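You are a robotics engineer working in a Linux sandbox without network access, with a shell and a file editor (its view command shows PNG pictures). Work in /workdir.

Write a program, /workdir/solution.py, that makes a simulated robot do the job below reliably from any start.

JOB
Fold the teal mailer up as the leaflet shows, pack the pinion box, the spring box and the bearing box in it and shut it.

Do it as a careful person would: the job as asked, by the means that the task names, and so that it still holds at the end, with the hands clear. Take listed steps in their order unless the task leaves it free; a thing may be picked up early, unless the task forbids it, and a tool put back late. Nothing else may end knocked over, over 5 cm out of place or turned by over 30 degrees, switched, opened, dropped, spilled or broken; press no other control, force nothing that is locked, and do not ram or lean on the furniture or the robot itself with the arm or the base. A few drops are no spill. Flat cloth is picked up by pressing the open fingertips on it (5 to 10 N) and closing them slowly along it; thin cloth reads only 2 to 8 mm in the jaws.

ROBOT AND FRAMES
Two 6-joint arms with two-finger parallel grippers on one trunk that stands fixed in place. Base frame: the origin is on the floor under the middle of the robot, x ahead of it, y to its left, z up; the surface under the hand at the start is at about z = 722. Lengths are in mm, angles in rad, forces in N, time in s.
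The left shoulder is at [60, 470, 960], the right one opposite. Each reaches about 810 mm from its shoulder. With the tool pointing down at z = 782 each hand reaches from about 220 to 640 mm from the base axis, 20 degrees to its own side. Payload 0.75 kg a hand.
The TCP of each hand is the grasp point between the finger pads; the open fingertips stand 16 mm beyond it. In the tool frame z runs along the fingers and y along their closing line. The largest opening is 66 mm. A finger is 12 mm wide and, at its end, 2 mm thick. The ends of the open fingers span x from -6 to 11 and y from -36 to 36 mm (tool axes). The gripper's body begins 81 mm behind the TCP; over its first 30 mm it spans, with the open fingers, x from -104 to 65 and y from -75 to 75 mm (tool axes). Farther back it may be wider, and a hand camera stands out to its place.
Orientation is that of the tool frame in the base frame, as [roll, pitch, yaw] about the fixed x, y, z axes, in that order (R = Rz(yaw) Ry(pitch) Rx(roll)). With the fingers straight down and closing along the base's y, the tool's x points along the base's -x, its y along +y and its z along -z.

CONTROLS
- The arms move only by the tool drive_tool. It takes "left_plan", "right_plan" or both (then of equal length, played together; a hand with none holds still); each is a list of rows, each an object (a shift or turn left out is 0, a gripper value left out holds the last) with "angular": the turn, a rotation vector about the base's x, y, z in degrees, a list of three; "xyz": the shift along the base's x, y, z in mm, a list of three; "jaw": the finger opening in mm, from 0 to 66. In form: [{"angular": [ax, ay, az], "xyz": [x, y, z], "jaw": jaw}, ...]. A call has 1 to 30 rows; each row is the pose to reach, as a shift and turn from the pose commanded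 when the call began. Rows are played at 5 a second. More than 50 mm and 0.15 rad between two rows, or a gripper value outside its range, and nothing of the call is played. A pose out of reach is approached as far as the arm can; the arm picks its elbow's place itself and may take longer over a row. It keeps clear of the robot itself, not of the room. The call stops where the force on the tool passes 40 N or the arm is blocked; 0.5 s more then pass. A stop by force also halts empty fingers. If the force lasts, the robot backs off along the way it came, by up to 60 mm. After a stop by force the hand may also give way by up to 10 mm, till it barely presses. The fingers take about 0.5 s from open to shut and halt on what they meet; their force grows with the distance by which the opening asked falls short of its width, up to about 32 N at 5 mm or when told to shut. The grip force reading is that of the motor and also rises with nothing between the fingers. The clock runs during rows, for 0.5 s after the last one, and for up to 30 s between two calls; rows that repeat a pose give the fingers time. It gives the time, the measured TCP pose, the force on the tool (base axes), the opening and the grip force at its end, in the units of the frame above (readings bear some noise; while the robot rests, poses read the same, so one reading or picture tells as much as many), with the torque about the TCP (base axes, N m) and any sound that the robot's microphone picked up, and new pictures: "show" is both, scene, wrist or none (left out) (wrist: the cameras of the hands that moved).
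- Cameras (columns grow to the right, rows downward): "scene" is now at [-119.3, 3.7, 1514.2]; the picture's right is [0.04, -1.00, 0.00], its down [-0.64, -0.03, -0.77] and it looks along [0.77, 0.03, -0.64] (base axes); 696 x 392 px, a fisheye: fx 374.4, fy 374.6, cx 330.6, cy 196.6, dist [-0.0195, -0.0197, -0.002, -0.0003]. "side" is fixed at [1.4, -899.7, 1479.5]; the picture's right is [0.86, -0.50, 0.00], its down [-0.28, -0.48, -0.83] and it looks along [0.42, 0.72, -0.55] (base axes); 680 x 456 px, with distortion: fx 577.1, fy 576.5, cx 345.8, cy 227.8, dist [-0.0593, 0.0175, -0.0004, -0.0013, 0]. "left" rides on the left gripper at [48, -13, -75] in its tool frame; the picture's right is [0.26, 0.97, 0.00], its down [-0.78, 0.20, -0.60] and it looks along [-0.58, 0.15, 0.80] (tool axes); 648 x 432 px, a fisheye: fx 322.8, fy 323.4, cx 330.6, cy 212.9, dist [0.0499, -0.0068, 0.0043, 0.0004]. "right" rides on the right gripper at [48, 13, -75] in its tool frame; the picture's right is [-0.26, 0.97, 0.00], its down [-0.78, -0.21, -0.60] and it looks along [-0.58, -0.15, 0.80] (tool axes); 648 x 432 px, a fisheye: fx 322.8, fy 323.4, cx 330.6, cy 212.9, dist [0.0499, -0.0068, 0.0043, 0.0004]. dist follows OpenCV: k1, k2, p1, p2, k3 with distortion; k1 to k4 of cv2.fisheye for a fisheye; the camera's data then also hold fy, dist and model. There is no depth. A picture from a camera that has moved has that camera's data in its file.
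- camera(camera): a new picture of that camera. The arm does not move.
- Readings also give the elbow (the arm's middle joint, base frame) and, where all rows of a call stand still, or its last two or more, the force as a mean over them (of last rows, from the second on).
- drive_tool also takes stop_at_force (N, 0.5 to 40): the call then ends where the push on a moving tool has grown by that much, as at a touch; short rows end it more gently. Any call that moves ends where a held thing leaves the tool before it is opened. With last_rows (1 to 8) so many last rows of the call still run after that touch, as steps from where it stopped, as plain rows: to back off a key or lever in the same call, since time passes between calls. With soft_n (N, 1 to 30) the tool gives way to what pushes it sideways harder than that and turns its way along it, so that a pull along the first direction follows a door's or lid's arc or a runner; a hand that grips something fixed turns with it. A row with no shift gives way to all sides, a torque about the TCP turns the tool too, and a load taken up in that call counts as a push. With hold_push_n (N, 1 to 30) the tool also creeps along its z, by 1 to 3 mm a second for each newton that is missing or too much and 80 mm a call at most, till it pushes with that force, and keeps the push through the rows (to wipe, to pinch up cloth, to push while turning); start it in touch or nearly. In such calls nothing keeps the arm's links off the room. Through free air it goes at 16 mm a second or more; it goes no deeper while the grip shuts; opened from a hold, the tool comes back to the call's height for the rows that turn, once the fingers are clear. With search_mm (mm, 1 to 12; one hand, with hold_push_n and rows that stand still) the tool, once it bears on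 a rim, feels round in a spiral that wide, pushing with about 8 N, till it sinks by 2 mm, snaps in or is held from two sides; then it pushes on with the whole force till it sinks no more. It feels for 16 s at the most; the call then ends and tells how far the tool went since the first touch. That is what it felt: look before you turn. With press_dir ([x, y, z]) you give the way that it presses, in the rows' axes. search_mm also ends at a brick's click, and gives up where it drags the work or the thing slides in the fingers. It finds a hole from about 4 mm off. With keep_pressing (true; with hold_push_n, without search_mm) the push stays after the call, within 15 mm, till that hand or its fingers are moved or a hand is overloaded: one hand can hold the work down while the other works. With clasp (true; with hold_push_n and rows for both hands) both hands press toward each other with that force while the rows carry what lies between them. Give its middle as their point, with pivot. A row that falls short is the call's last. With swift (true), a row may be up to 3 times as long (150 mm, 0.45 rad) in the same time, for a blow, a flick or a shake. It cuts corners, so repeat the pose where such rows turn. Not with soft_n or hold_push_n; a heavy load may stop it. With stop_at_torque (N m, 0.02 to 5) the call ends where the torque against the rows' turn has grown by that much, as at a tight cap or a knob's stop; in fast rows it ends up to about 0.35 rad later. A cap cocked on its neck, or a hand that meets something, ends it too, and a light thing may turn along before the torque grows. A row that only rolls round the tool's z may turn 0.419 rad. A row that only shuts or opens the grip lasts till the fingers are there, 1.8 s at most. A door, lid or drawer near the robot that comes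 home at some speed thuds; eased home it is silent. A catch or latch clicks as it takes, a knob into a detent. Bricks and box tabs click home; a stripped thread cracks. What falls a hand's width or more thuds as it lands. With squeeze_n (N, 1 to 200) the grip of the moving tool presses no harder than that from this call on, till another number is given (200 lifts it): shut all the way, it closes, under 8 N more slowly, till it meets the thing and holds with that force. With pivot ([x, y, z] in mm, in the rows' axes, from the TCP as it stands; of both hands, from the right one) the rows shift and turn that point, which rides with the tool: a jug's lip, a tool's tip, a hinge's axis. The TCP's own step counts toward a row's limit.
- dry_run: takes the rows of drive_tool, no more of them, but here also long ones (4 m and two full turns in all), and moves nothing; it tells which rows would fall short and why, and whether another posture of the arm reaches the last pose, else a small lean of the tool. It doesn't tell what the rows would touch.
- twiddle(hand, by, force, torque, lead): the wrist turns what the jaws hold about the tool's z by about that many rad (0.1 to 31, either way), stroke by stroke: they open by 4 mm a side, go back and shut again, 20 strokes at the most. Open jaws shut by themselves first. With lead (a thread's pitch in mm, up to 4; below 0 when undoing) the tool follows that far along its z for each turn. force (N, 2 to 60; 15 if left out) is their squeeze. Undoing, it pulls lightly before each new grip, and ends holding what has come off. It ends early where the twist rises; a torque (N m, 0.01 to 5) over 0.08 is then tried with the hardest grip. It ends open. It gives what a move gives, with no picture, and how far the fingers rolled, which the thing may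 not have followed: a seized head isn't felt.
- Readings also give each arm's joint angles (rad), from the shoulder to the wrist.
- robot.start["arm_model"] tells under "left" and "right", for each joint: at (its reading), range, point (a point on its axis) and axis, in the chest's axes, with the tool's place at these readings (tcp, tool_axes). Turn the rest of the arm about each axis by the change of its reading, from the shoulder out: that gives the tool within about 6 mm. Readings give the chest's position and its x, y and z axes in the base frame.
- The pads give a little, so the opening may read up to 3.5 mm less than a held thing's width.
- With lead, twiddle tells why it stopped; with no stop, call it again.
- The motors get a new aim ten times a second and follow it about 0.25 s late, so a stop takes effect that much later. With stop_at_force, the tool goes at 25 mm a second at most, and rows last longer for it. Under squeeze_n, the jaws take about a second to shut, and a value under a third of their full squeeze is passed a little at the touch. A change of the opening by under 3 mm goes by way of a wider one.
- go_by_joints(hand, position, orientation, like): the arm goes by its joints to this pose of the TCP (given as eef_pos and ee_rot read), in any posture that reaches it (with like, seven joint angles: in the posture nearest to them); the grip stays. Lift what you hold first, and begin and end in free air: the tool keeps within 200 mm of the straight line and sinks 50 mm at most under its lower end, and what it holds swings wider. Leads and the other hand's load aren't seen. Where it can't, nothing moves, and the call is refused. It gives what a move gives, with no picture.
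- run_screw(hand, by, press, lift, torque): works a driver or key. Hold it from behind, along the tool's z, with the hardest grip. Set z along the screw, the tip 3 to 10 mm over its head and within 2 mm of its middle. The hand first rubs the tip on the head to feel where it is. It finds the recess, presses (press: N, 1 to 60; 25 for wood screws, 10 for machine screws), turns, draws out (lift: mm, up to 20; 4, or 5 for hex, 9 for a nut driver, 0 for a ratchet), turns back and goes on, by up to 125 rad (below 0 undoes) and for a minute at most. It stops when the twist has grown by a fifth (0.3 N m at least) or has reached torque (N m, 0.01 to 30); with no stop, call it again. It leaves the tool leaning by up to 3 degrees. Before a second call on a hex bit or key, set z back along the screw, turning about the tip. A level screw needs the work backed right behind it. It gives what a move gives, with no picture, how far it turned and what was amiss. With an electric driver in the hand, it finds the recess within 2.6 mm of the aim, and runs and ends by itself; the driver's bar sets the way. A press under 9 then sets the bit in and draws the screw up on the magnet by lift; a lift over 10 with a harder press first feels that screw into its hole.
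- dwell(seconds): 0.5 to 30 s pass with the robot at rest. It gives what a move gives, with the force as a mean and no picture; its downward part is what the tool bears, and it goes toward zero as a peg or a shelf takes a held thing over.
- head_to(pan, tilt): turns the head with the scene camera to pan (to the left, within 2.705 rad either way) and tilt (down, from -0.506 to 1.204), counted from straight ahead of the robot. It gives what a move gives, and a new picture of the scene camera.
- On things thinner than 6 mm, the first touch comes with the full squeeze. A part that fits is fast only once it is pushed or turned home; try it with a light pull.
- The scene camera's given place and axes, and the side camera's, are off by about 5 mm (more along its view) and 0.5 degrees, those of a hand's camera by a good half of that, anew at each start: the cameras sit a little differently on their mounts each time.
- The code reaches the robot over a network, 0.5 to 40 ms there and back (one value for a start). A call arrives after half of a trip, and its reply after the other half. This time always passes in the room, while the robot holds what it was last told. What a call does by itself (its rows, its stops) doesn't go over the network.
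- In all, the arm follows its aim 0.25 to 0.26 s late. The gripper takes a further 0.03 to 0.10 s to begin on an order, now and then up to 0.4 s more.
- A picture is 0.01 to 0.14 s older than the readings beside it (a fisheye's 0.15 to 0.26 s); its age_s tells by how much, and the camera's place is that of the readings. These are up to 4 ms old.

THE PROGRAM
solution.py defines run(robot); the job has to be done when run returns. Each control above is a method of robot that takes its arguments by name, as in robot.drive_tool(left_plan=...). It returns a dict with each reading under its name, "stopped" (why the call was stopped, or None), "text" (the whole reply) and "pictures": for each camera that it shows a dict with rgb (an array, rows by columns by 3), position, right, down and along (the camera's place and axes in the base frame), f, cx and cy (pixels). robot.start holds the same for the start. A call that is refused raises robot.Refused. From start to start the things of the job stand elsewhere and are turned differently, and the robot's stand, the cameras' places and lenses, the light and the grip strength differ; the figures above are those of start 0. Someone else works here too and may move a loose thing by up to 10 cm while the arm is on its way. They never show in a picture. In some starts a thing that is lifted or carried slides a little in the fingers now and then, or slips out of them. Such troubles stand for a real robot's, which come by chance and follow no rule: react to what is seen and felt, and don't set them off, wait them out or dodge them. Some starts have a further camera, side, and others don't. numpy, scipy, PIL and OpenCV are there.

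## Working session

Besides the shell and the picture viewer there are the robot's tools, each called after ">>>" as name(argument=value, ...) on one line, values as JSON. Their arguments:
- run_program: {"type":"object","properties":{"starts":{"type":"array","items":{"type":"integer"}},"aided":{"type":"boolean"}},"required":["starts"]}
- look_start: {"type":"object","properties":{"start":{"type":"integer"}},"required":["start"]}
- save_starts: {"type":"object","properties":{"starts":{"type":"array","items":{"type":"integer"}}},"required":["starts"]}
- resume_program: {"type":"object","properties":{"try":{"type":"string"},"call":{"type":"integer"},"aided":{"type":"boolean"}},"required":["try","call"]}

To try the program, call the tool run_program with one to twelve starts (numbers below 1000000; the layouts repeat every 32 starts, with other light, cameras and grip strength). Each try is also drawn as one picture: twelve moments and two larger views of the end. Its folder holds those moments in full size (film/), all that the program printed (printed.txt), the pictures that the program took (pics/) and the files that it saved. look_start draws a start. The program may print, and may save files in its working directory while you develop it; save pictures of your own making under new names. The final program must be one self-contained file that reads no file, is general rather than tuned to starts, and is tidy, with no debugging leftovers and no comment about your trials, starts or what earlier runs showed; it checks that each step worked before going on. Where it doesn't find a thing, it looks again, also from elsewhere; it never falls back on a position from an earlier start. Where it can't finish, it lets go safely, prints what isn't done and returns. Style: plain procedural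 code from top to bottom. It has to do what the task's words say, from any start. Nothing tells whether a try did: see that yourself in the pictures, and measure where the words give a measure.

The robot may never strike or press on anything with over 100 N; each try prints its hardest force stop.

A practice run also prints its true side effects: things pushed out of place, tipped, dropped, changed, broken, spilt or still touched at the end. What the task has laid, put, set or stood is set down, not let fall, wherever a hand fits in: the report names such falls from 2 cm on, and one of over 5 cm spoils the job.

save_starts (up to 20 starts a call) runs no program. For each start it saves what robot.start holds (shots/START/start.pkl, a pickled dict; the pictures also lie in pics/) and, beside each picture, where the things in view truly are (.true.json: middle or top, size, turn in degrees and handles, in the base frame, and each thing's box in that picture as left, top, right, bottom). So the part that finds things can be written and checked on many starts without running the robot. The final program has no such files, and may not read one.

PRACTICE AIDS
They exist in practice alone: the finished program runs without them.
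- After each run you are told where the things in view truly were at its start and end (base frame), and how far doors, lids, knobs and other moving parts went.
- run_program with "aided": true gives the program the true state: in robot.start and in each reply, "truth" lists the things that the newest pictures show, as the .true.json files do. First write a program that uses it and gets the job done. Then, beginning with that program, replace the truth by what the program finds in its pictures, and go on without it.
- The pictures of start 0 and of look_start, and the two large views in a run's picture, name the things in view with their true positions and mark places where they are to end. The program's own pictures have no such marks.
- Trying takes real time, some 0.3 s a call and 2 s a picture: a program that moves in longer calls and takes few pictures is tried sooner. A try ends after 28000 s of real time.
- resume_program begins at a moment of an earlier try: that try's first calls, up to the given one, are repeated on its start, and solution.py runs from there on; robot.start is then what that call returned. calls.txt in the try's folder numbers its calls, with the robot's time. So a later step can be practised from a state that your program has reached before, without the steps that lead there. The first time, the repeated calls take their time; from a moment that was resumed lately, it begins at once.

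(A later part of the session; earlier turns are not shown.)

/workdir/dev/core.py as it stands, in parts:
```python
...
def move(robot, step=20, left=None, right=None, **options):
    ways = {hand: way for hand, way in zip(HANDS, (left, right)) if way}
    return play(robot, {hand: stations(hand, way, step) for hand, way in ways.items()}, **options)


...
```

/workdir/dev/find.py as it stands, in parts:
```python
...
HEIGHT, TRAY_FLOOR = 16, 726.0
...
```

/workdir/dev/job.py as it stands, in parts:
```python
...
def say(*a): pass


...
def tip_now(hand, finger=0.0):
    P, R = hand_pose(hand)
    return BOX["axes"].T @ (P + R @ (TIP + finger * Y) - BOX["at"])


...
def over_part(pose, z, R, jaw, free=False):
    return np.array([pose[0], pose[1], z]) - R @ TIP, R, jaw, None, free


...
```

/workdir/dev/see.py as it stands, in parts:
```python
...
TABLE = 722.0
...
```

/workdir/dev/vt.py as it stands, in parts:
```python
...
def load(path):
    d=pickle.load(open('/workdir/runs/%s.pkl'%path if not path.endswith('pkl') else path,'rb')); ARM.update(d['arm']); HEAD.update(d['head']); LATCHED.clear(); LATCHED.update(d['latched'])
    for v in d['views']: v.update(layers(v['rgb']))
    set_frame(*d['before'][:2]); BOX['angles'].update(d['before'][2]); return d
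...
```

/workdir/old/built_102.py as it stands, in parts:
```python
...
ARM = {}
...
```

View /tmp/m.png

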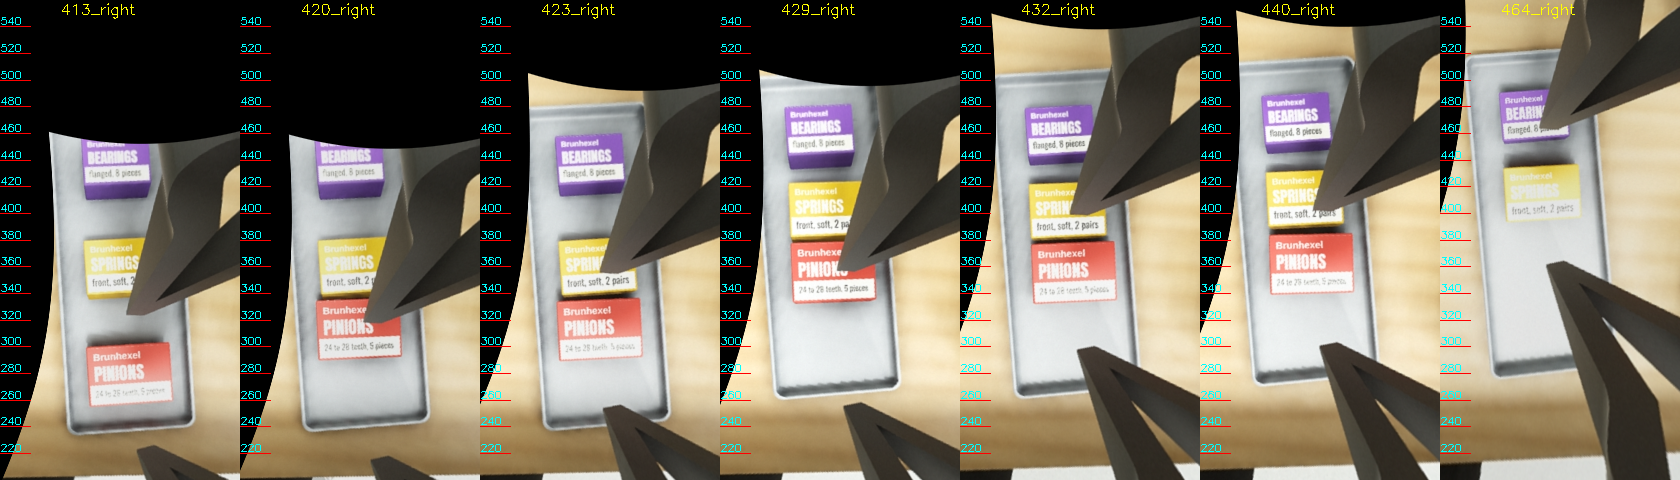

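```bash
cd /workdir && cat > solution.py <<'E'
import numpy as np
def show(tag, r):
    print(tag, r.get("clock"), r.get("right_eef_pos"), r.get("right_ee_rot"), r.get("right_ft_force"), r.get("right_gripper_width"), r.get("stopped"))
    for t in r.get("truth", []):
        if "box" in t.get("name", "") or "tray" in t.get("name", ""):
            print("    ", {k: v for k, v in t.items() if k not in ("box",)})
def run(robot):
    show("start", robot.start)
    show("cam", robot.camera(camera="right"))
    show("down", robot.drive_tool(right_plan=[dict(xyz=[0, 0, -z]) for z in (8, 16, 23, 23)], show="wrist"))
    show("shut", robot.drive_tool(right_plan=[dict(jaw=48), dict(jaw=0), dict(jaw=0)], show="wrist"))
E
```

```text
(no output)
```

>>> resume_program(try="102_start241", call=382, aided=true)

```text
start 241: the program ran to its end; ended at 708 s after 3 calls; force stops 0; side effects: order pinions is still touched; picture: runs/103_start241/film.png
truly, at the start (base frame, mm): teal mailer middle [350.0, 112.0, 723.0], turned -118.0 degrees; pinion box middle [277.0, -179.0, 734.0], turned -86.0 degrees; teal mailer inside top [354.0, 110.0, 725.0], turned -118.0 degrees; spring box middle [356.0, -174.0, 734.0], turned -86.0 degrees; bearing box middle [434.0, -169.0, 734.0], turned -86.0 degrees; teal mailer front wall middle [278.0, 151.0, 723.0], turned to 0.0 degrees (shut 90.0, open 0.0); teal mailer back wall middle [423.0, 74.0, 723.0], turned to -0.0 degrees (shut 90.0, open 0.0); teal mailer right outer wall middle [297.0, 12.0, 723.0], turned to -0.0 degrees (shut 90.0, open 0.0); teal mailer right front ear middle [231.0, 60.0, 723.0], turned to -0.0 degrees (shut 90.0, open 0.0); teal mailer right back ear middle [373.0, -16.0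, 723.0], turned to 0.0 degrees (shut 90.0, open 0.0); teal mailer right wall top middle [281.0, -18.0, 723.0], turned to -0.0 degrees (shut 90.0, open 0.0); teal mailer left outer wall middle [404.0, 213.0, 723.0], turned to -0.0 degrees (shut 90.0, open 0.0); order tray middle [356.0, -174.0, 728.0], turned -86.0 degrees; teal mailer left front ear middle [328.0, 241.0, 723.0], turned to -0.0 degrees (shut 90.0, open 0.0); teal mailer left back ear middle [470.0, 165.0, 723.0], turned to 0.0 degrees (shut 90.0, open 0.0); teal mailer right inner wall middle [265.0, -47.0, 723.0], turned to -0.0 degrees (shut 90.0, open 0.0)
truly, at the end (base frame, mm): teal mailer middle [360.0, 86.0, 723.0], turned -1.0 degrees; pinion box middle [290.0, -172.0, 734.0], turned -89.0 degrees; teal mailer inside top [360.0, 90.0, 725.0], turned -1.0 degrees; spring box middle [357.0, -172.0, 734.0], turned -86.0 degrees; bearing box middle [435.0, -167.0, 734.0], turned -86.0 degrees; order tray middle [357.0, -172.0, 728.0], turned -86.0 degrees; teal mailer tuck flap middle [361.0, 147.0, 911.0], turned to 0.9 degrees (shut 90.0, open 0.0); teal mailer lid middle [361.0, 141.0, 834.0], turned to -5.5 degrees (shut 90.0, open 0.0); teal mailer front wall middle [359.0, 33.0, 754.0], turned to 88.5 degrees (shut 90.0, open 0.0); teal mailer left lid wing middle [267.0, 143.0, 834.0], turned to 0.1 degrees (shut 90.0, open 0.0); green club t-shirt middle [367.0, -394.0, 748.0], its own corners (two of the hem, then the upper outer ends) [[473.0, -445.0, 724.0], [379.0, -350.0, 724.0], [376.0, -381.0, 728.0], [411.0, -483.0, 723.0]], the middle of its top edge [301.0, -378.0, 726.0], 22% lying open; teal mailer left front ear middle [280.0, 57.0, 753.0], turned to 89.4 degrees (shut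 90.0, open 0.0); teal mailer right lid wing middle [455.0, 143.0, 834.0], turned to -9.6 degrees (shut 90.0, open 0.0); teal mailer left inner wall middle [284.0, 87.0, 754.0], turned to 84.6 degrees (shut 90.0, open 0.0); teal mailer left outer wall middle [277.0, 87.0, 754.0], turned to 89.6 degrees (shut 90.0, open 0.0); teal mailer left wall top middle [280.0, 87.0, 784.0], turned to 94.7 degrees (shut 90.0, open 0.0)
truly, parts that move: teal mailer front wall turns from 90 (shut) to 0 (open) degrees: 0 at the start, 0 to 160.3 on the way, 88.5 at the end; teal mailer back wall turns from 90 (shut) to 0 (open) degrees: -0 at the start, -0.2 to 157.7 on the way, 90.5 at the end; teal mailer right outer wall turns from 90 (shut) to 0 (open) degrees: -0 at the start, -1.2 to 90.4 on the way, 89.6 at the end; teal mailer right front ear turns from 90 (shut) to 0 (open) degrees: -0 at the start, -74.8 to 155.7 on the way, 89.5 at the end; teal mailer right back ear turns from 90 (shut) to 0 (open) degrees: 0 at the start, -66.9 to 147.4 on the way, 89.5 at the end; teal mailer right wall top turns from 90 (shut) to 0 (open) degrees: -0 at the start, -0 to 98.1 on the way, 93 at the end; teal mailer left outer wall turns from 90 (shut) to 0 (open) degrees: -0 at the start, -0.3 to 90.4 on the way, 89.6 at the end; teal mailer left front ear turns from 90 (shut) to 0 (open) degrees: -0 at the start, -74.8 to 148.7 on the way, 89.4 at the end
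[306.0, -175.0, 734.0], 'size': [62.0, 44.0, 16.0], 'yaw': -88.0, 'tilt': 0, 'foot_top_z': [726.0, 742.0]}
     {'name': 'spring box', 'centre': [356.0, -174.0, 734.0], 'size': [56.0, 40.0, 16.0], 'yaw': -86.0, 'tilt': 0, 'foot_top_z': [726.0, 742.0]}
     {'name': 'bearing box', 'centre': [434.0, -169.0, 734.0], 'size': [50.0, 36.0, 16.0], 'yaw': -86.0, 'tilt': 0, 'foot_top_z': [726.0, 742.0]}
     {'name': 'order tray', 'centre': [356.0, -174.0, 728.0], 'size': [100.0, 250.0, 12.0], 'yaw': -86.0, 'tilt': 0, 'foot_top_z': [722.0, 734.0]}
cam None None None None None None
     {'name': 'pinion box', 'centre': [306.0, -175.0, 734.0], 'size': [62.0, 44.0, 16.0], 'yaw': -88.0, 'tilt': 0, 'foot_top_z': [726.0, 742.0]}
     {'name': 'spring box', 'centre': [356.0, -174.0, 734.0], 'size': [56.0, 40.0, 16.0], 'yaw': -86.0, 'tilt': 0, 'foot_top_z': [726.0, 742.0]}
     {'name': 'bearing box', 'centre': [434.0, -169.0, 734.0], 'size': [50.0, 36.0, 16.0], 'yaw': -86.0, 'tilt': 0, 'foot_top_z': [726.0, 742.0]}
     {'name': 'order tray', 'centre': [356.0, -174.0, 728.0], 'size': [100.0, 250.0, 12.0], 'yaw': -86.0, 'tilt': 0, 'foot_top_z': [722.0, 734.0]}
down 706.6 [283.5, -179.7, 759.9] [-3.124, -0.358, 1.604] [-4.0, -6.2, 18.8] 55.6 None
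     {'name': 'pinion box', 'centre': [308.0, -173.0, 734.0], 'size': [62.0, 44.0, 16.0], 'yaw': -88.0, 'tilt': 0, 'foot_top_z': [726.0, 742.0]}
     {'name': 'spring box', 'centre': [358.0, -172.0, 734.0], 'size': [56.0, 40.0, 16.0], 'yaw': -86.0, 'tilt': 0, 'foot_top_z': [726.0, 742.0]}
     {'name': 'bearing box', 'centre': [436.0, -167.0, 734.0], 'size': [50.0, 36.0, 16.0], 'yaw': -86.0, 'tilt': 0, 'foot_top_z': [726.0, 742.0]}
     {'name': 'order tray', 'centre': [358.0, -172.0, 728.0], 'size': [100.0, 250.0, 12.0], 'yaw': -86.0, 'tilt': 0, 'foot_top_z': [722.0, 734.0]}
shut 708.4 [286.7, -178.5, 759.8] [-3.138, -0.361, 1.599] [0.5, -1.6, 12.0] 0.0 None
     {'name': 'pinion box', 'centre': [290.0, -172.0, 734.0], 'size': [62.0, 44.0, 16.0], 'yaw': -89.0, 'tilt': 0, 'foot_top_z': [726.0, 742.0]}
     {'name': 'spring box', 'centre': [357.0, -172.0, 734.0], 'size': [56.0, 40.0, 16.0], 'yaw': -86.0, 'tilt': 0, 'foot_top_z': [726.0, 742.0]}
     {'name': 'bearing box', 'centre': [435.0, -167.0, 734.0], 'size': [50.0, 36.0, 16.0], 'yaw': -86.0, 'tilt': 0, 'foot_top_z': [726.0, 742.0]}
     {'name': 'order tray', 'centre': [357.0, -172.0, 728.0], 'size': [100.0, 250.0, 12.0], 'yaw': -86.0, 'tilt': 0, 'foot_top_z': [722.0, 734.0]}
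```

```bash
cd /workdir && cp old/built_102.py solution.py && ls -t runs | head -3 && cat runs/$(ls -t runs | head -1)/printed.txt | cut -c1-300
```

```text
103_start241
102_start228
102_start251
start 705.2 [279.7, -184.6, 769.5] [-3.1, -0.332, 1.598] [5.1, 3.7, -4.1] 56.3 None
     {'name': 'pinion box', 'centre': [306.0, -175.0, 734.0], 'size': [62.0, 44.0, 16.0], 'yaw': -88.0, 'tilt': 0, 'foot_top_z': [726.0, 742.0]}
     {'name': 'spring box', 'centre': [356.0, -174.0, 734.0], 'size': [56.0, 40.0, 16.0], 'yaw': -86.0, 'tilt': 0, 'foot_top_z': [726.0, 742.0]}
     {'name': 'bearing box', 'centre': [434.0, -169.0, 734.0], 'size': [50.0, 36.0, 16.0], 'yaw': -86.0, 'tilt': 0, 'foot_top_z': [726.0, 742.0]}
     {'name': 'order tray', 'centre': [356.0, -174.0, 728.0], 'size': [100.0, 250.0, 12.0], 'yaw': -86.0, 'tilt': 0, 'foot_top_z': [722.0, 734.0]}
cam None None None None None None
     {'name': 'pinion box', 'centre': [306.0, -175.0, 734.0], 'size': [62.0, 44.0, 16.0], 'yaw': -88.0, 'tilt': 0, 'foot_top_z': [726.0, 742.0]}
     {'name': 'spring box', 'centre': [356.0, -174.0, 734.0], 'size': [56.0, 40.0, 16.0], 'yaw': -86.0, 'tilt': 0, 'foot_top_z': [726.0, 742.0]}
     {'name': 'bearing box', 'centre': [434.0, -169.0, 734.0], 'size': [50.0, 36.0, 16.0], 'yaw': -86.0, 'tilt': 0, 'foot_top_z': [726.0, 742.0]}
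     {'name': 'order tray', 'centre': [356.0, -174.0, 728.0], 'size': [100.0, 250.0, 12.0], 'yaw': -86.0, 'tilt': 0, 'foot_top_z': [722.0, 734.0]}
down 706.6 [283.5, -179.7, 759.9] [-3.124, -0.358, 1.604] [-4.0, -6.2, 18.8] 55.6 None
     {'name': 'pinion box', 'centre': [308.0, -173.0, 734.0], 'size': [62.0, 44.0, 16.0], 'yaw': -88.0, 'tilt': 0, 'foot_top_z': [726.0, 742.0]}
     {'name': 'spring box', 'centre': [358.0, -172.0, 734.0], 'size': [56.0, 40.0, 16.0], 'yaw': -86.0, 'tilt': 0, 'foot_top_z': [726.0, 742.0]}
     {'name': 'bearing box', 'centre': [436.0, -167.0, 734.0], 'size': [50.0, 36.0, 16.0], 'yaw': -86.0, 'tilt': 0, 'foot_top_z': [726.0, 742.0]}
     {'name': 'order tray', 'centre': [358.0, -172.0, 728.0], 'size': [100.0, 250.0, 12.0], 'yaw': -86.0, 'tilt': 0, 'foot_top_z': [722.0, 734.0]}
shut 708.4 [286.7, -178.5, 759.8] [-3.138, -0.361, 1.599] [0.5, -1.6, 12.0] 0.0 None
     {'name': 'pinion box', 'centre': [290.0, -172.0, 734.0], 'size': [62.0, 44.0, 16.0], 'yaw': -89.0, 'tilt': 0, 'foot_top_z': [726.0, 742.0]}
     {'name': 'spring box', 'centre': [357.0, -172.0, 734.0], 'size': [56.0, 40.0, 16.0], 'yaw': -86.0, 'tilt': 0, 'foot_top_z': [726.0, 742.0]}
     {'name': 'bearing box', 'centre': [435.0, -167.0, 734.0], 'size': [50.0, 36.0, 16.0], 'yaw': -86.0, 'tilt': 0, 'foot_top_z': [726.0, 742.0]}
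     {'name': 'order tray', 'centre': [357.0, -172.0, 728.0], 'size': [100.0, 250.0, 12.0], 'yaw': -86.0, 'tilt': 0, 'foot_top_z': [722.0, 734.0]}
```

```bash
cd /workdir && cmp solution.py old/built_102.py && echo same; python3 - <<'E'
import glob,json,os
for d in sorted(glob.glob('runs/0[78]*_start*')+glob.glob('runs/102_start*')):
    n=[]
    for f in sorted(glob.glob(d+'/pics/*_right.json')):
        j=json.load(open(f)); p=j['position']; k=int(os.path.basename(f).split('_')[0])
        if k>300 and p[1]<-90 and 860<p[2]<905 and j['along'][2]<-0.85: n.append((k,int(p[0])))
    if n: print(d[5:],len(n),n if len(n)!=3 else '')
E
grep -n "def pick" -B42 -A28 dev/job.py | head -5; cat dev/build.py | head -40; cat dev/devsol.py | head -70
```

```text
same
070_start1 3 
070_start10 3 
070_start11 3 
070_start13 3 
070_start2 3 
070_start20 1 [(463, 452)]
070_start4 3 
070_start5 4 [(415, 377), (418, 405), (439, 463), (464, 541)]
070_start8 3 
074_start1 3 
074_start12 3 
074_start15 3 
074_start17 3 
074_start19 3 
074_start22 3 
074_start5 3 
075_start23 2 [(425, 380), (450, 463)]
075_start25 3 
076_start25 2 [(420, 289), (442, 363)]
086_start0 3 
086_start16 2 [(471, 478), (496, 401)]
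086_start18 3 
086_start25 2 [(427, 290), (448, 360)]
086_start26 3 
086_start27 3 
086_start28 3 
086_start3 3 
086_start7 3 
086_start9 3 
087_start101 3 
087_start104 4 [(403, 373), (406, 402), (434, 461), (457, 536)]
087_start106 4 [(391, 335), (414, 418), (417, 383), (441, 498)]
087_start107 3 
087_start108 3 
087_start109 4 [(402, 300), (423, 299), (446, 369), (468, 449)]
087_start110 3 
087_start113 3 
087_start115 3 
087_start117 3 
102_start224 3 
102_start225 3 
102_start226 3 
102_start228 3 
102_start239 4 [(440, 382), (443, 411), (467, 470), (491, 542)]
102_start241 8 [(413, 297), (420, 291), (423, 322), (429, 323), (432, 365), (440, 369), (464, 430), (488, 487)]
102_start246 3 
102_start247 2 [(427, 376), (453, 456)]
102_start251 3 
102_start255 3 
542-    BOX["angles"].update(back=91, lid=91, tuck=88)
543-    look_at_lid(robot)
544-
545-
546-# ---------------------------------------------------------------- packing
"""joins the dev modules into one file, without the logging hooks"""
import re, sys
HEAD='''"""Folds the teal mailer, packs the three boxes in it and shuts it.

The arms and cameras are first calibrated on the flat blank. A hinged model of the mailer is then fitted to the
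pictures after every fold, and a fold is repeated till it has held. One hand holds the mailer down while the other
overfolds each panel, so that it springs back to the square.
"""
import itertools

import cv2
import numpy as np
from scipy.spatial.transform import Rotation
'''
body=[]
for name in ('core','model','see','find','job','main'):
    s=open('/workdir/dev/%s.py'%name).read()
    s=re.sub(r'(?m)^(from \w+ import \*|import cv2|import itertools|import numpy as np|from scipy.*)\n','',s)
    s=re.sub(r'(?m)^def (say|seen|spotted|calibrated)\(\*a\): pass\n','',s)
    s=re.sub(r'(?m)^ +(say|seen|spotted|calibrated)\(.*\)\n','',s)
    body.append(s.strip('\n'))
s=HEAD+'\n'+'\n\n\n'.join(body)+'\n'
s=s.replace('    share = fit(views + [scene], CALIBRATION, (25, 15, 8, 5, 3, 2, 2)).sum(1)','    fit(views + [scene], CALIBRATION, (25, 15, 8, 5, 3, 2, 2))')
s=s.replace('''    score, pose = find_part(pictures(robot, "right")[0], name, TABLE + floor''','''    score, _ = find_part(pictures(robot, "right")[0], name, TABLE + floor''')
s=re.sub(r'\n{4,}','\n\n\n',s)
compile(s,'solution.py','exec')
open(sys.argv[1] if len(sys.argv)>1 else '/workdir/solution.py','w').write(s); print(s.count('\n'),'lines')
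import sys; sys.path.insert(0,'/workdir/dev')
import drv
def run(robot): drv.drive(robot, override=False)
```

```bash
cd /workdir && grep -n "def pick" -A28 dev/job.py; grep -h -i "depth\|grip " runs/086_start*/printed.txt | head -12; python3 - <<'E'
import sys; sys.path.insert(0,'dev')
s=open('dev/job.py').read()
a='''        move(robot, step=8, squeeze_n=200, right=[over_part(pose, TRAY_FLOOR + 4, R, jaw) for jaw in (wide, wide, width + 4, 0, 0)])
        depth = tip_now("right")[2] + TABLE - TRAY_FLOOR
'''
print(s.count(a))
E
```

```text
584:def pick(robot, name):
585-    """Takes a box with the right hand, after a last look from just above it.
586-    Gives the grip's rank and axes, how high the fingertips are over the box's bottom, and where it lay."""
587-    pose = seek_part(robot, name)
588-    for gap in (12, 12, 12, 9, 9, 7, 7):
589-        rank, R, width = reachable_grip(name, pose)
590-        move(robot, step=40, right=[over_part(pose, TRAY_FLOOR + 65, R, 66, True)])
591-        score, now = find_part(pictures(robot, "right")[0], name, middle=pose[:2], span=260)
592-        spotted(robot, name, score, now)
593-        if score < 0.3:
594-            park(robot, "right")
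595-            now = seek_part(robot, name)
596-        moved, pose = np.linalg.norm(now[:2] - pose[:2]), now
597-        if score < 0.3 or moved > 10:
598-            continue
599-        rank, R, width = reachable_grip(name, pose)
600-        wide = width + gap
601-        move(robot, step=25, right=[over_part(pose, TRAY_FLOOR + 26, R, wide)])
602-        trim(robot, ["right"])
603-        move(robot, step=8, squeeze_n=200, right=[over_part(pose, TRAY_FLOOR + 4, R, jaw) for jaw in (wide, wide, width + 4, 0, 0)])
604-        say(robot, "picked", "right")
605-        depth = tip_now("right")[2] + TABLE - TRAY_FLOOR
606-        if abs(ARM["right"]["width"] - width + 1.5) < 4 and depth < 13:
607-            move(robot, step=15, right=[over_part(pose, TRAY_FLOOR + 40, R, 0)])
608-            return rank, R, max(depth, 3), pose
609-        move(robot, step=20, right=[over_part(pose, TRAY_FLOOR + z, R, wide) for z in (depth, depth, depth, 30, 65)])
610-    raise Trouble("the %s cannot be gripped" % name)
611-
612-
0
```

```bash
cd /workdir && grep -h "picked" runs/086_start*/printed.txt | cut -c1-200 | head -40; cp dev/job.py old/job_102.py; python3 - <<'E'
s=open('dev/job.py').read()
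a=s[s.index('        move(robot, step=8, squeeze_n=200, right=[over_part(pose, TRAY_FLOOR + 4'):s.index('        move(robot, step=20, right=[over_part(pose, TRAY_FLOOR + z, R, wide) for z in (depth, depth')]
b='''        move(robot, step=8, right=[over_part(pose, TRAY_FLOOR + 4, R, wide)] * 2)
        depth = tip_now("right")[2] + TABLE - TRAY_FLOOR
        if depth < 13:
            move(robot, squeeze_n=200, right=[over_part(pose, TRAY_FLOOR + 4, R, jaw) for jaw in (width + 4, 0, 0)])
            say(robot, "picked", "right")
            depth = tip_now("right")[2] + TABLE - TRAY_FLOOR
            if abs(ARM["right"]["width"] - width + 1.5) < 4 and depth < 13:
                move(robot, step=15, right=[over_part(pose, TRAY_FLOOR + 40, R, 0)])
                return rank, R, max(depth, 3), pose
'''
s=s.replace(a,b).replace('''    """Takes a box with the right hand, after a last look from just above it.
''','''    """Takes a box with the right hand, after a last look from just above it; fingers that stand on something stay open.
''')
open('dev/job.py','w').write(s)
E
python3 dev/build.py && cp solution.py old/built_104.py && diff old/built_102.py solution.py
```

```text
1475 lines
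1205c1205
<     """Takes a box with the right hand, after a last look from just above it.
---
>     """Takes a box with the right hand, after a last look from just above it; fingers that stand on something stay open.
1222c1222
<         move(robot, step=8, squeeze_n=200, right=[over_part(pose, TRAY_FLOOR + 4, R, jaw) for jaw in (wide, wide, width + 4, 0, 0)])
---
>         move(robot, step=8, right=[over_part(pose, TRAY_FLOOR + 4, R, wide)] * 2)
1224,1226c1224,1229
<         if abs(ARM["right"]["width"] - width + 1.5) < 4 and depth < 13:
<             move(robot, step=15, right=[over_part(pose, TRAY_FLOOR + 40, R, 0)])
<             return rank, R, max(depth, 3), pose
---
>         if depth < 13:
>             move(robot, squeeze_n=200, right=[over_part(pose, TRAY_FLOOR + 4, R, jaw) for jaw in (width + 4, 0, 0)])
>             depth = tip_now("right")[2] + TABLE - TRAY_FLOOR
>             if abs(ARM["right"]["width"] - width + 1.5) < 4 and depth < 13:
>                 move(robot, step=15, right=[over_part(pose, TRAY_FLOOR + 40, R, 0)])
>                 return rank, R, max(depth, 3), pose
```

>>> run_program(starts=[241,323,325,326,327,328,330,332,336,338,340,345])

```text
start 241: the program ran to its end; ended at 1051 s after 581 calls; force stops 0; side effects: none; picture: runs/104_start241/film.png
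truly, at the start (base frame, mm): teal mailer middle [350.0, 112.0, 723.0], turned -118.0 degrees; pinion box middle [277.0, -179.0, 734.0], turned -86.0 degrees; teal mailer inside top [354.0, 110.0, 725.0], turned -118.0 degrees; spring box middle [356.0, -174.0, 734.0], turned -86.0 degrees; bearing box middle [434.0, -169.0, 734.0], turned -86.0 degrees; teal mailer front wall middle [278.0, 151.0, 723.0], turned to 0.0 degrees (shut 90.0, open 0.0); teal mailer back wall middle [423.0, 74.0, 723.0], turned to -0.0 degrees (shut 90.0, open 0.0); teal mailer right outer wall middle [297.0, 12.0, 723.0], turned to -0.0 degrees (shut 90.0, open 0.0); teal mailer right front ear middle [231.0, 60.0, 723.0], turned to -0.0 degrees (shut 90.0, open 0.0); teal mailer right back ear middle [373.0, -16.0, 723.0], turned to 0.0 degrees (shut 90.0, open 0.0); teal mailer right wall top middle [281.0, -18.0, 723.0], turned to -0.0 degrees (shut 90.0, open 0.0); teal mailer left outer wall middle [404.0, 213.0, 723.0], turned to -0.0 degrees (shut 90.0, open 0.0); order tray middle [356.0, -174.0, 728.0], turned -86.0 degrees; teal mailer left front ear middle [328.0, 241.0, 723.0], turned to -0.0 degrees (shut 90.0, open 0.0); teal mailer left back ear middle [470.0, 165.0, 723.0], turned to 0.0 degrees (shut 90.0, open 0.0); teal mailer right inner wall middle [265.0, -47.0, 723.0], turned to -0.0 degrees (shut 90.0, open 0.0)
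truly, at the end (base frame, mm): teal mailer middle [383.0, 101.0, 723.0], turned -90.0 degrees; pinion box middle [389.0, 101.0, 733.0], turned -180.0 degrees; teal mailer inside top [387.0, 101.0, 725.0], turned -90.0 degrees; spring box middle [391.0, 101.0, 749.0], turned -179.0 degrees; bearing box middle [392.0, 102.0, 765.0], turned -179.0 degrees; teal mailer left wall top middle [382.0, 181.0, 784.0], turned to 93.0 degrees (shut 90.0, open 0.0); teal mailer left outer wall middle [382.0, 185.0, 754.0], turned to 89.6 degrees (shut 90.0, open 0.0); teal mailer left lid wing middle [383.0, 172.0, 760.0], turned to 92.4 degrees (shut 90.0, open 0.0); teal mailer left front ear middle [353.0, 181.0, 753.0], turned to 89.4 degrees (shut 90.0, open 0.0); teal mailer left inner wall middle [382.0, 177.0, 754.0], turned to 86.3 degrees (shut 90.0, open 0.0); teal mailer left back ear middle [410.0, 181.0, 752.0], turned to 89.5 degrees (shut 90.0, open 0.0); order tray middle [356.0, -174.0, 728.0], turned -86.0 degrees; green club t-shirt middle [367.0, -394.0, 748.0], its own corners (two of the hem, then the upper outer ends) [[473.0, -445.0, 724.0], [379.0, -350.0, 724.0], [376.0, -381.0, 728.0], [411.0, -483.0, 723.0]], the middle of its top edge [301.0, -378.0, 726.0], 22% lying open; teal mailer lid middle [383.0, 101.0, 782.0], turned to 91.2 degrees (shut 90.0, open 0.0); orange club t-shirt middle [364.0, 459.0, 745.0], its own corners (two of the hem, then the upper outer ends) [[257.0, 515.0, 724.0], [351.0, 420.0, 724.0], [356.0, 449.0, 726.0], [319.0, 552.0, 723.0]], the middle of its top edge [430.0, 448.0, 726.0], 22% lying open; teal mailer front wall middle [331.0, 101.0, 754.0], turned to 89.1 degrees (shut 90.0, open 0.0)
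truly, parts that move: teal mailer front wall turns from 90 (shut) to 0 (open) degrees: 0 at the start, 0 to 160.6 on the way, 89.1 at the end; teal mailer back wall turns from 90 (shut) to 0 (open) degrees: -0 at the start, -0.2 to 157.2 on the way, 91.3 at the end; teal mailer right outer wall turns from 90 (shut) to 0 (open) degrees: -0 at the start, -0.3 to 90.4 on the way, 89.6 at the end; teal mailer right front ear turns from 90 (shut) to 0 (open) degrees: -0 at the start, -76.1 to 156.3 on the way, 89.4 at the end; teal mailer right back ear turns from 90 (shut) to 0 (open) degrees: 0 at the start, -65.4 to 148.8 on the way, 89.5 at the end; teal mailer right wall top turns from 90 (shut) to 0 (open) degrees: -0 at the start, -0 to 99.2 on the way, 94.7 at the end; teal mailer left outer wall turns from 90 (shut) to 0 (open) degrees: -0 at the start, -0.2 to 90.5 on the way, 89.6 at the end; teal mailer left front ear turns from 90 (shut) to 0 (open) degrees: -0 at the start, -76.1 to 149.7 on the way, 89.4 at the end
The mailer is folded, packed and shut.

start 323: the program ran to its end; ended at 1007 s after 547 calls; force stops 0; side effects: none; picture: runs/104_start323/film.png
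truly, at the start (base frame, mm): teal mailer middle [364.0, 96.0, 723.0], turned -56.0 degrees; pinion box middle [360.0, -170.0, 734.0], turned -90.0 degrees; teal mailer inside top [368.0, 98.0, 725.0], turned -56.0 degrees; spring box middle [440.0, -170.0, 734.0], turned -90.0 degrees; bearing box middle [518.0, -169.0, 734.0], turned -90.0 degrees; order tray middle [440.0, -170.0, 728.0], turned -90.0 degrees; green club t-shirt middle [417.0, -394.0, 748.0], its own corners (two of the hem, then the upper outer ends) [[523.0, -445.0, 724.0], [429.0, -350.0, 724.0], [426.0, -381.0, 728.0], [461.0, -483.0, 723.0]], the middle of its top edge [351.0, -378.0, 726.0], 22% lying open; teal mailer right inner wall middle [465.0, -54.0, 723.0], turned to -0.0 degrees (shut 90.0, open 0.0); teal mailer right front ear middle [355.0, -34.0, 723.0], turned to -0.0 degrees (shut 90.0, open 0.0); teal mailer front wall middle [297.0, 51.0, 723.0], turned to 0.0 degrees (shut 90.0, open 0.0); teal mailer right wall top middle [447.0, -26.0, 723.0], turned to -0.0 degrees (shut 90.0, open 0.0); teal mailer left outer wall middle [301.0, 191.0, 723.0], turned to -0.0 degrees (shut 90.0, open 0.0); teal mailer back wall middle [432.0, 142.0, 723.0], turned to -0.0 degrees (shut 90.0, open 0.0); teal mailer left front ear middle [240.0, 136.0, 723.0], turned to -0.0 degrees (shut 90.0, open 0.0); teal mailer right outer wall middle [428.0, 2.0, 723.0], turned to -0.0 degrees (shut 90.0, open 0.0); teal mailer left back ear middle [374.0, 226.0, 723.0], turned to 0.0 degrees (shut 90.0, open 0.0)
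truly, at the end (base frame, mm): teal mailer middle [380.0, 101.0, 723.0], turned -89.0 degrees; pinion box middle [387.0, 100.0, 733.0], turned -179.0 degrees; teal mailer inside top [384.0, 101.0, 725.0], turned -89.0 degrees; spring box middle [384.0, 103.0, 749.0], turned -178.0 degrees; bearing box middle [388.0, 103.0, 765.0], turned -178.0 degrees; teal mailer left wall top middle [379.0, 181.0, 784.0], turned to 93.1 degrees (shut 90.0, open 0.0); teal mailer left front ear middle [348.0, 180.0, 754.0], turned to 89.4 degrees (shut 90.0, open 0.0); teal mailer left outer wall middle [379.0, 184.0, 754.0], turned to 89.6 degrees (shut 90.0, open 0.0); teal mailer left lid wing middle [380.0, 171.0, 760.0], turned to 94.8 degrees (shut 90.0, open 0.0); teal mailer left inner wall middle [379.0, 177.0, 754.0], turned to 86.3 degrees (shut 90.0, open 0.0); teal mailer left back ear middle [407.0, 181.0, 752.0], turned to 89.5 degrees (shut 90.0, open 0.0); teal mailer lid middle [380.0, 101.0, 782.0], turned to 91.1 degrees (shut 90.0, open 0.0); green club t-shirt middle [417.0, -394.0, 748.0], its own corners (two of the hem, then the upper outer ends) [[523.0, -445.0, 724.0], [429.0, -350.0, 724.0], [426.0, -381.0, 728.0], [461.0, -483.0, 723.0]], the middle of its top edge [351.0, -378.0, 726.0], 22% lying open; order tray middle [446.0, -168.0, 728.0], turned -89.0 degrees; teal mailer tuck flap middle [331.0, 100.0, 753.0], turned to 88.4 degrees (shut 90.0, open 0.0); teal mailer front wall middle [327.0, 100.0, 754.0], turned to 86.2 degrees (shut 90.0, open 0.0)
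truly, parts that move: teal mailer right inner wall turns from 90 (shut) to 0 (open) degrees: -0 at the start, -0 to 110.5 on the way, 84.6 at the end; teal mailer right front ear turns from 90 (shut) to 0 (open) degrees: -0 at the start, -69.6 to 157.5 on the way, 89.5 at the end; teal mailer front wall turns from 90 (shut) to 0 (open) degrees: 0 at the start, 0 to 158.8 on the way, 86.2 at the end; teal mailer right wall top turns from 90 (shut) to 0 (open) degrees: -0 at the start, -0 to 98.3 on the way, 94.7 at the end; teal mailer left outer wall turns from 90 (shut) to 0 (open) degrees: -0 at the start, -0.2 to 90.5 on the way, 89.6 at the end; teal mailer back wall turns from 90 (shut) to 0 (open) degrees: -0 at the start, -0 to 157.2 on the way, 91.3 at the end; teal mailer left front ear turns from 90 (shut) to 0 (open) degrees: -0 at the start, -69.6 to 146.4 on the way, 89.4 at the end; teal mailer right outer wall turns from 90 (shut) to 0 (open) degrees: -0 at the start, -0.6 to 90.4 on the way, 89.6 at the end
The mailer is folded, packed and shut.

start 325: the program ran to its end; ended at 1024 s after 571 calls; force stops 0; side effects: none; picture: runs/104_start325/film.png
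truly, at the start (base frame, mm): teal mailer middle [353.0, 192.0, 723.0], turned -103.0 degrees; pinion box middle [360.0, -139.0, 734.0], turned -85.0 degrees; teal mailer inside top [357.0, 191.0, 725.0], turned -103.0 degrees; spring box middle [440.0, -132.0, 734.0], turned -85.0 degrees; bearing box middle [517.0, -125.0, 734.0], turned -85.0 degrees; order tray middle [440.0, -132.0, 728.0], turned -85.0 degrees; teal mailer right inner wall middle [312.0, 16.0, 723.0], turned to -0.0 degrees (shut 90.0, open 0.0); teal mailer right wall top middle [319.0, 48.0, 723.0], turned to -0.0 degrees (shut 90.0, open 0.0); green club t-shirt middle [417.0, -343.0, 748.0], its own corners (two of the hem, then the upper outer ends) [[524.0, -395.0, 724.0], [429.0, -300.0, 724.0], [426.0, -331.0, 728.0], [461.0, -432.0, 723.0]], the middle of its top edge [351.0, -328.0, 726.0], 22% lying open; teal mailer right back ear middle [408.0, 74.0, 723.0], turned to 0.0 degrees (shut 90.0, open 0.0); teal mailer right lid wing middle [490.0, 64.0, 723.0], turned to 0.0 degrees (shut 90.0, open 0.0); teal mailer right outer wall middle [327.0, 81.0, 723.0], turned to -0.0 degrees (shut 90.0, open 0.0); teal mailer right front ear middle [251.0, 111.0, 723.0], turned to -0.0 degrees (shut 90.0, open 0.0); teal mailer front wall middle [274.0, 211.0, 723.0], turned to 0.0 degrees (shut 90.0, open 0.0); teal mailer back wall middle [433.0, 174.0, 723.0], turned to -0.0 degrees (shut 90.0, open 0.0); teal mailer left front ear middle [298.0, 311.0, 723.0], turned to -0.0 degrees (shut 90.0, open 0.0)
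truly, at the end (base frame, mm): teal mailer middle [376.0, 105.0, 723.0], turned -90.0 degrees; pinion box middle [384.0, 105.0, 733.0], turned -179.0 degrees; teal mailer inside top [380.0, 105.0, 725.0], turned -90.0 degrees; spring box middle [382.0, 105.0, 749.0], turned -178.0 degrees; teal mailer left wall top middle [375.0, 185.0, 784.0], turned to 92.3 degrees (shut 90.0, open 0.0); teal mailer left front ear middle [344.0, 185.0, 754.0], turned to 89.4 degrees (shut 90.0, open 0.0); teal mailer left outer wall middle [375.0, 189.0, 754.0], turned to 89.5 degrees (shut 90.0, open 0.0); teal mailer left lid wing middle [377.0, 175.0, 760.0], turned to 96.0 degrees (shut 90.0, open 0.0); teal mailer left inner wall middle [375.0, 181.0, 755.0], turned to 87.0 degrees (shut 90.0, open 0.0); teal mailer left back ear middle [404.0, 185.0, 752.0], turned to 89.5 degrees (shut 90.0, open 0.0); green club t-shirt middle [417.0, -343.0, 748.0], its own corners (two of the hem, then the upper outer ends) [[524.0, -395.0, 724.0], [429.0, -300.0, 724.0], [426.0, -331.0, 728.0], [461.0, -432.0, 723.0]], the middle of its top edge [351.0, -328.0, 726.0], 22% lying open; teal mailer lid middle [376.0, 105.0, 782.0], turned to 91.3 degrees (shut 90.0, open 0.0); teal mailer tuck flap middle [327.0, 105.0, 753.0], turned to 88.2 degrees (shut 90.0, open 0.0); teal mailer front wall middle [322.0, 105.0, 754.0], turned to 85.1 degrees (shut 90.0, open 0.0); order tray middle [440.0, -132.0, 728.0], turned -85.0 degrees; teal mailer back wall middle [427.0, 105.0, 754.0], turned to 91.3 degrees (shut 90.0, open 0.0)
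truly, parts that move: teal mailer right inner wall turns from 90 (shut) to 0 (open) degrees: -0 at the start, -0 to 112.5 on the way, 84.8 at the end; teal mailer right wall top turns from 90 (shut) to 0 (open) degrees: -0 at the start, -0.3 to 99.1 on the way, 94.5 at the end; teal mailer right back ear turns from 90 (shut) to 0 (open) degrees: 0 at the start, -62.8 to 150.7 on the way, 89.5 at the end; teal mailer right lid wing turns from 90 (shut) to 0 (open) degrees: 0 at the start, -23.6 to 160.9 on the way, 95.9 at the end; teal mailer right outer wall turns from 90 (shut) to 0 (open) degrees: -0 at the start, -0.3 to 90.5 on the way, 89.6 at the end; teal mailer right front ear turns from 90 (shut) to 0 (open) degrees: -0 at the start, -75.9 to 155 on the way, 89.4 at the end; teal mailer front wall turns from 90 (shut) to 0 (open) degrees: 0 at the start, 0 to 160.6 on the way, 85.1 at the end; teal mailer back wall turns from 90 (shut) to 0 (open) degrees: -0 at the start, -0 to 156.4 on the way, 91.3 at the end
The mailer is folded, packed and shut.

start 326: the program ran to its end; ended at 992 s after 552 calls; force stops 0; side effects: none; picture: runs/104_start326/film.png
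truly, at the start (base frame, mm): teal mailer middle [323.0, 208.0, 723.0], turned -80.0 degrees; pinion box middle [333.0, -97.0, 734.0], turned -88.0 degrees; teal mailer inside top [327.0, 209.0, 725.0], turned -80.0 degrees; spring box middle [413.0, -95.0, 734.0], turned -88.0 degrees; bearing box middle [491.0, -93.0, 734.0], turned -88.0 degrees; order tray middle [413.0, -95.0, 728.0], turned -88.0 degrees; teal mailer right inner wall middle [353.0, 30.0, 723.0], turned to -0.0 degrees (shut 90.0, open 0.0); teal mailer back wall middle [404.0, 222.0, 723.0], turned to -0.0 degrees (shut 90.0, open 0.0); teal mailer right wall top middle [347.0, 62.0, 723.0], turned to -0.0 degrees (shut 90.0, open 0.0); teal mailer left back ear middle [385.0, 323.0, 723.0], turned to 0.0 degrees (shut 90.0, open 0.0); teal mailer lid middle [483.0, 235.0, 723.0], turned to -0.0 degrees (shut 90.0, open 0.0); teal mailer right outer wall middle [342.0, 96.0, 723.0], turned to -0.0 degrees (shut 90.0, open 0.0); teal mailer left lid wing middle [467.0, 328.0, 723.0], turned to 0.0 degrees (shut 90.0, open 0.0); teal mailer right back ear middle [419.0, 121.0, 723.0], turned to 0.0 degrees (shut 90.0, open 0.0); teal mailer left outer wall middle [304.0, 321.0, 723.0], turned to -0.0 degrees (shut 90.0, open 0.0); teal mailer right front ear middle [260.0, 94.0, 723.0], turned to -0.0 degrees (shut 90.0, open 0.0)
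truly, at the end (base frame, mm): teal mailer middle [383.0, 104.0, 724.0], turned -88.0 degrees; pinion box middle [391.0, 103.0, 733.0], turned -179.0 degrees; teal mailer inside top [387.0, 104.0, 725.0], turned -88.0 degrees; spring box middle [386.0, 107.0, 749.0], turned -178.0 degrees; bearing box middle [388.0, 108.0, 765.0], turned -177.0 degrees; teal mailer left wall top middle [380.0, 184.0, 784.0], turned to 93.5 degrees (shut 90.0, open 0.0); green club t-shirt middle [367.0, -294.0, 748.0], its own corners (two of the hem, then the upper outer ends) [[473.0, -345.0, 724.0], [379.0, -250.0, 724.0], [376.0, -281.0, 728.0], [411.0, -383.0, 723.0]], the middle of its top edge [301.0, -278.0, 726.0], 22% lying open; teal mailer left outer wall middle [380.0, 187.0, 754.0], turned to 89.6 degrees (shut 90.0, open 0.0); teal mailer left lid wing middle [382.0, 174.0, 760.0], turned to 95.5 degrees (shut 90.0, open 0.0); teal mailer left front ear middle [351.0, 183.0, 753.0], turned to 89.4 degrees (shut 90.0, open 0.0); teal mailer left inner wall middle [381.0, 180.0, 754.0], turned to 85.8 degrees (shut 90.0, open 0.0); teal mailer left back ear middle [409.0, 185.0, 752.0], turned to 89.5 degrees (shut 90.0, open 0.0); teal mailer lid middle [383.0, 104.0, 782.0], turned to 91.2 degrees (shut 90.0, open 0.0); teal mailer front wall middle [331.0, 102.0, 754.0], turned to 89.1 degrees (shut 90.0, open 0.0); teal mailer tuck flap middle [334.0, 102.0, 753.0], turned to 88.4 degrees (shut 90.0, open 0.0); order tray middle [413.0, -95.0, 728.0], turned -88.0 degrees
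truly, parts that move: teal mailer right inner wall turns from 90 (shut) to 0 (open) degrees: -0 at the start, -0 to 110.9 on the way, 84.4 at the end; teal mailer back wall turns from 90 (shut) to 0 (open) degrees: -0 at the start, -0 to 157.9 on the way, 91.3 at the end; teal mailer right wall top turns from 90 (shut) to 0 (open) degrees: -0 at the start, -0.3 to 99.1 on the way, 94.9 at the end; teal mailer left back ear turns from 90 (shut) to 0 (open) degrees: 0 at the start, -63.2 to 147.7 on the way, 89.5 at the end; teal mailer lid turns from 90 (shut) to 0 (open) degrees: -0 at the start, -20.6 to 91.4 on the way, 91.2 at the end; teal mailer right outer wall turns from 90 (shut) to 0 (open) degrees: -0 at the start, -0.3 to 90.4 on the way, 89.6 at the end; teal mailer left lid wing turns from 90 (shut) to 0 (open) degrees: 0 at the start, 0 to 160.2 on the way, 95.5 at the end; teal mailer right back ear turns from 90 (shut) to 0 (open) degrees: 0 at the start, -67.4 to 148.6 on the way, 89.5 at the end
The mailer is folded, packed and shut.

start 327: the program ran to its end; ended at 1040 s after 591 calls; force stops 0; side effects: none; picture: runs/104_start327/film.png
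truly, at the start (base frame, mm): teal mailer middle [361.0, 134.0, 723.0], turned -87.0 degrees; pinion box middle [329.0, -163.0, 734.0], turned -90.0 degrees; teal mailer inside top [365.0, 134.0, 725.0], turned -87.0 degrees; spring box middle [409.0, -164.0, 734.0], turned -90.0 degrees; bearing box middle [487.0, -164.0, 734.0], turned -90.0 degrees; teal mailer front wall middle [280.0, 129.0, 723.0], turned to 0.0 degrees (shut 90.0, open 0.0); teal mailer right outer wall middle [368.0, 20.0, 723.0], turned to -0.0 degrees (shut 90.0, open 0.0); teal mailer right front ear middle [287.0, 27.0, 723.0], turned to -0.0 degrees (shut 90.0, open 0.0); teal mailer back wall middle [443.0, 138.0, 723.0], turned to -0.0 degrees (shut 90.0, open 0.0); teal mailer right wall top middle [370.0, -14.0, 723.0], turned to -0.0 degrees (shut 90.0, open 0.0); teal mailer right back ear middle [448.0, 36.0, 723.0], turned to 0.0 degrees (shut 90.0, open 0.0); teal mailer left front ear middle [275.0, 231.0, 723.0], turned to -0.0 degrees (shut 90.0, open 0.0); teal mailer left outer wall middle [355.0, 247.0, 723.0], turned to -0.0 degrees (shut 90.0, open 0.0); teal mailer right inner wall middle [372.0, -47.0, 723.0], turned to -0.0 degrees (shut 90.0, open 0.0); teal mailer left back ear middle [436.0, 240.0, 723.0], turned to 0.0 degrees (shut 90.0, open 0.0); teal mailer left wall top middle [353.0, 281.0, 723.0], turned to -0.0 degrees (shut 90.0, open 0.0)
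truly, at the end (base frame, mm): teal mailer middle [389.0, 100.0, 723.0], turned -89.0 degrees; pinion box middle [393.0, 104.0, 733.0], turned -179.0 degrees; teal mailer inside top [393.0, 100.0, 725.0], turned -89.0 degrees; spring box middle [395.0, 103.0, 749.0], turned -178.0 degrees; bearing box middle [392.0, 105.0, 765.0], turned -178.0 degrees; teal mailer left wall top middle [388.0, 181.0, 784.0], turned to 93.4 degrees (shut 90.0, open 0.0); teal mailer left outer wall middle [388.0, 184.0, 754.0], turned to 89.6 degrees (shut 90.0, open 0.0); teal mailer left lid wing middle [389.0, 171.0, 760.0], turned to 93.8 degrees (shut 90.0, open 0.0); teal mailer left front ear middle [358.0, 180.0, 753.0], turned to 89.4 degrees (shut 90.0, open 0.0); teal mailer left inner wall middle [388.0, 177.0, 754.0], turned to 85.9 degrees (shut 90.0, open 0.0); green club t-shirt middle [417.0, -343.0, 748.0], its own corners (two of the hem, then the upper outer ends) [[524.0, -395.0, 724.0], [429.0, -300.0, 724.0], [426.0, -331.0, 728.0], [461.0, -432.0, 723.0]], the middle of its top edge [351.0, -328.0, 726.0], 22% lying open; teal mailer left back ear middle [416.0, 181.0, 752.0], turned to 89.5 degrees (shut 90.0, open 0.0); order tray middle [409.0, -166.0, 728.0], turned -90.0 degrees; teal mailer lid middle [389.0, 100.0, 782.0], turned to 91.3 degrees (shut 90.0, open 0.0); teal mailer front wall middle [337.0, 100.0, 754.0], turned to 89.1 degrees (shut 90.0, open 0.0); teal mailer tuck flap middle [340.0, 100.0, 753.0], turned to 88.3 degrees (shut 90.0, open 0.0)
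truly, parts that move: teal mailer front wall turns from 90 (shut) to 0 (open) degrees: 0 at the start, 0 to 160.9 on the way, 89.1 at the end; teal mailer right outer wall turns from 90 (shut) to 0 (open) degrees: -0 at the start, -0.5 to 90.4 on the way, 89.6 at the end; teal mailer right front ear turns from 90 (shut) to 0 (open) degrees: -0 at the start, -77 to 154.4 on the way, 89.4 at the end; teal mailer back wall turns from 90 (shut) to 0 (open) degrees: -0 at the start, -0 to 157.6 on the way, 91.3 at the end; teal mailer right wall top turns from 90 (shut) to 0 (open) degrees: -0 at the start, -0.4 to 98.2 on the way, 94.4 at the end; teal mailer right back ear turns from 90 (shut) to 0 (open) degrees: 0 at the start, -66.7 to 145.2 on the way, 89.5 at the end; teal mailer left front ear turns from 90 (shut) to 0 (open) degrees: -0 at the start, -77 to 146.8 on the way, 89.4 at the end; teal mailer left outer wall turns from 90 (shut) to 0 (open) degrees: -0 at the start, -0.2 to 90.5 on the way, 89.6 at the end
The mailer is folded, packed and shut.

start 328: the program ran to its end; ended at 1034 s after 584 calls; force stops 0; side effects: none; picture: runs/104_start328/film.png
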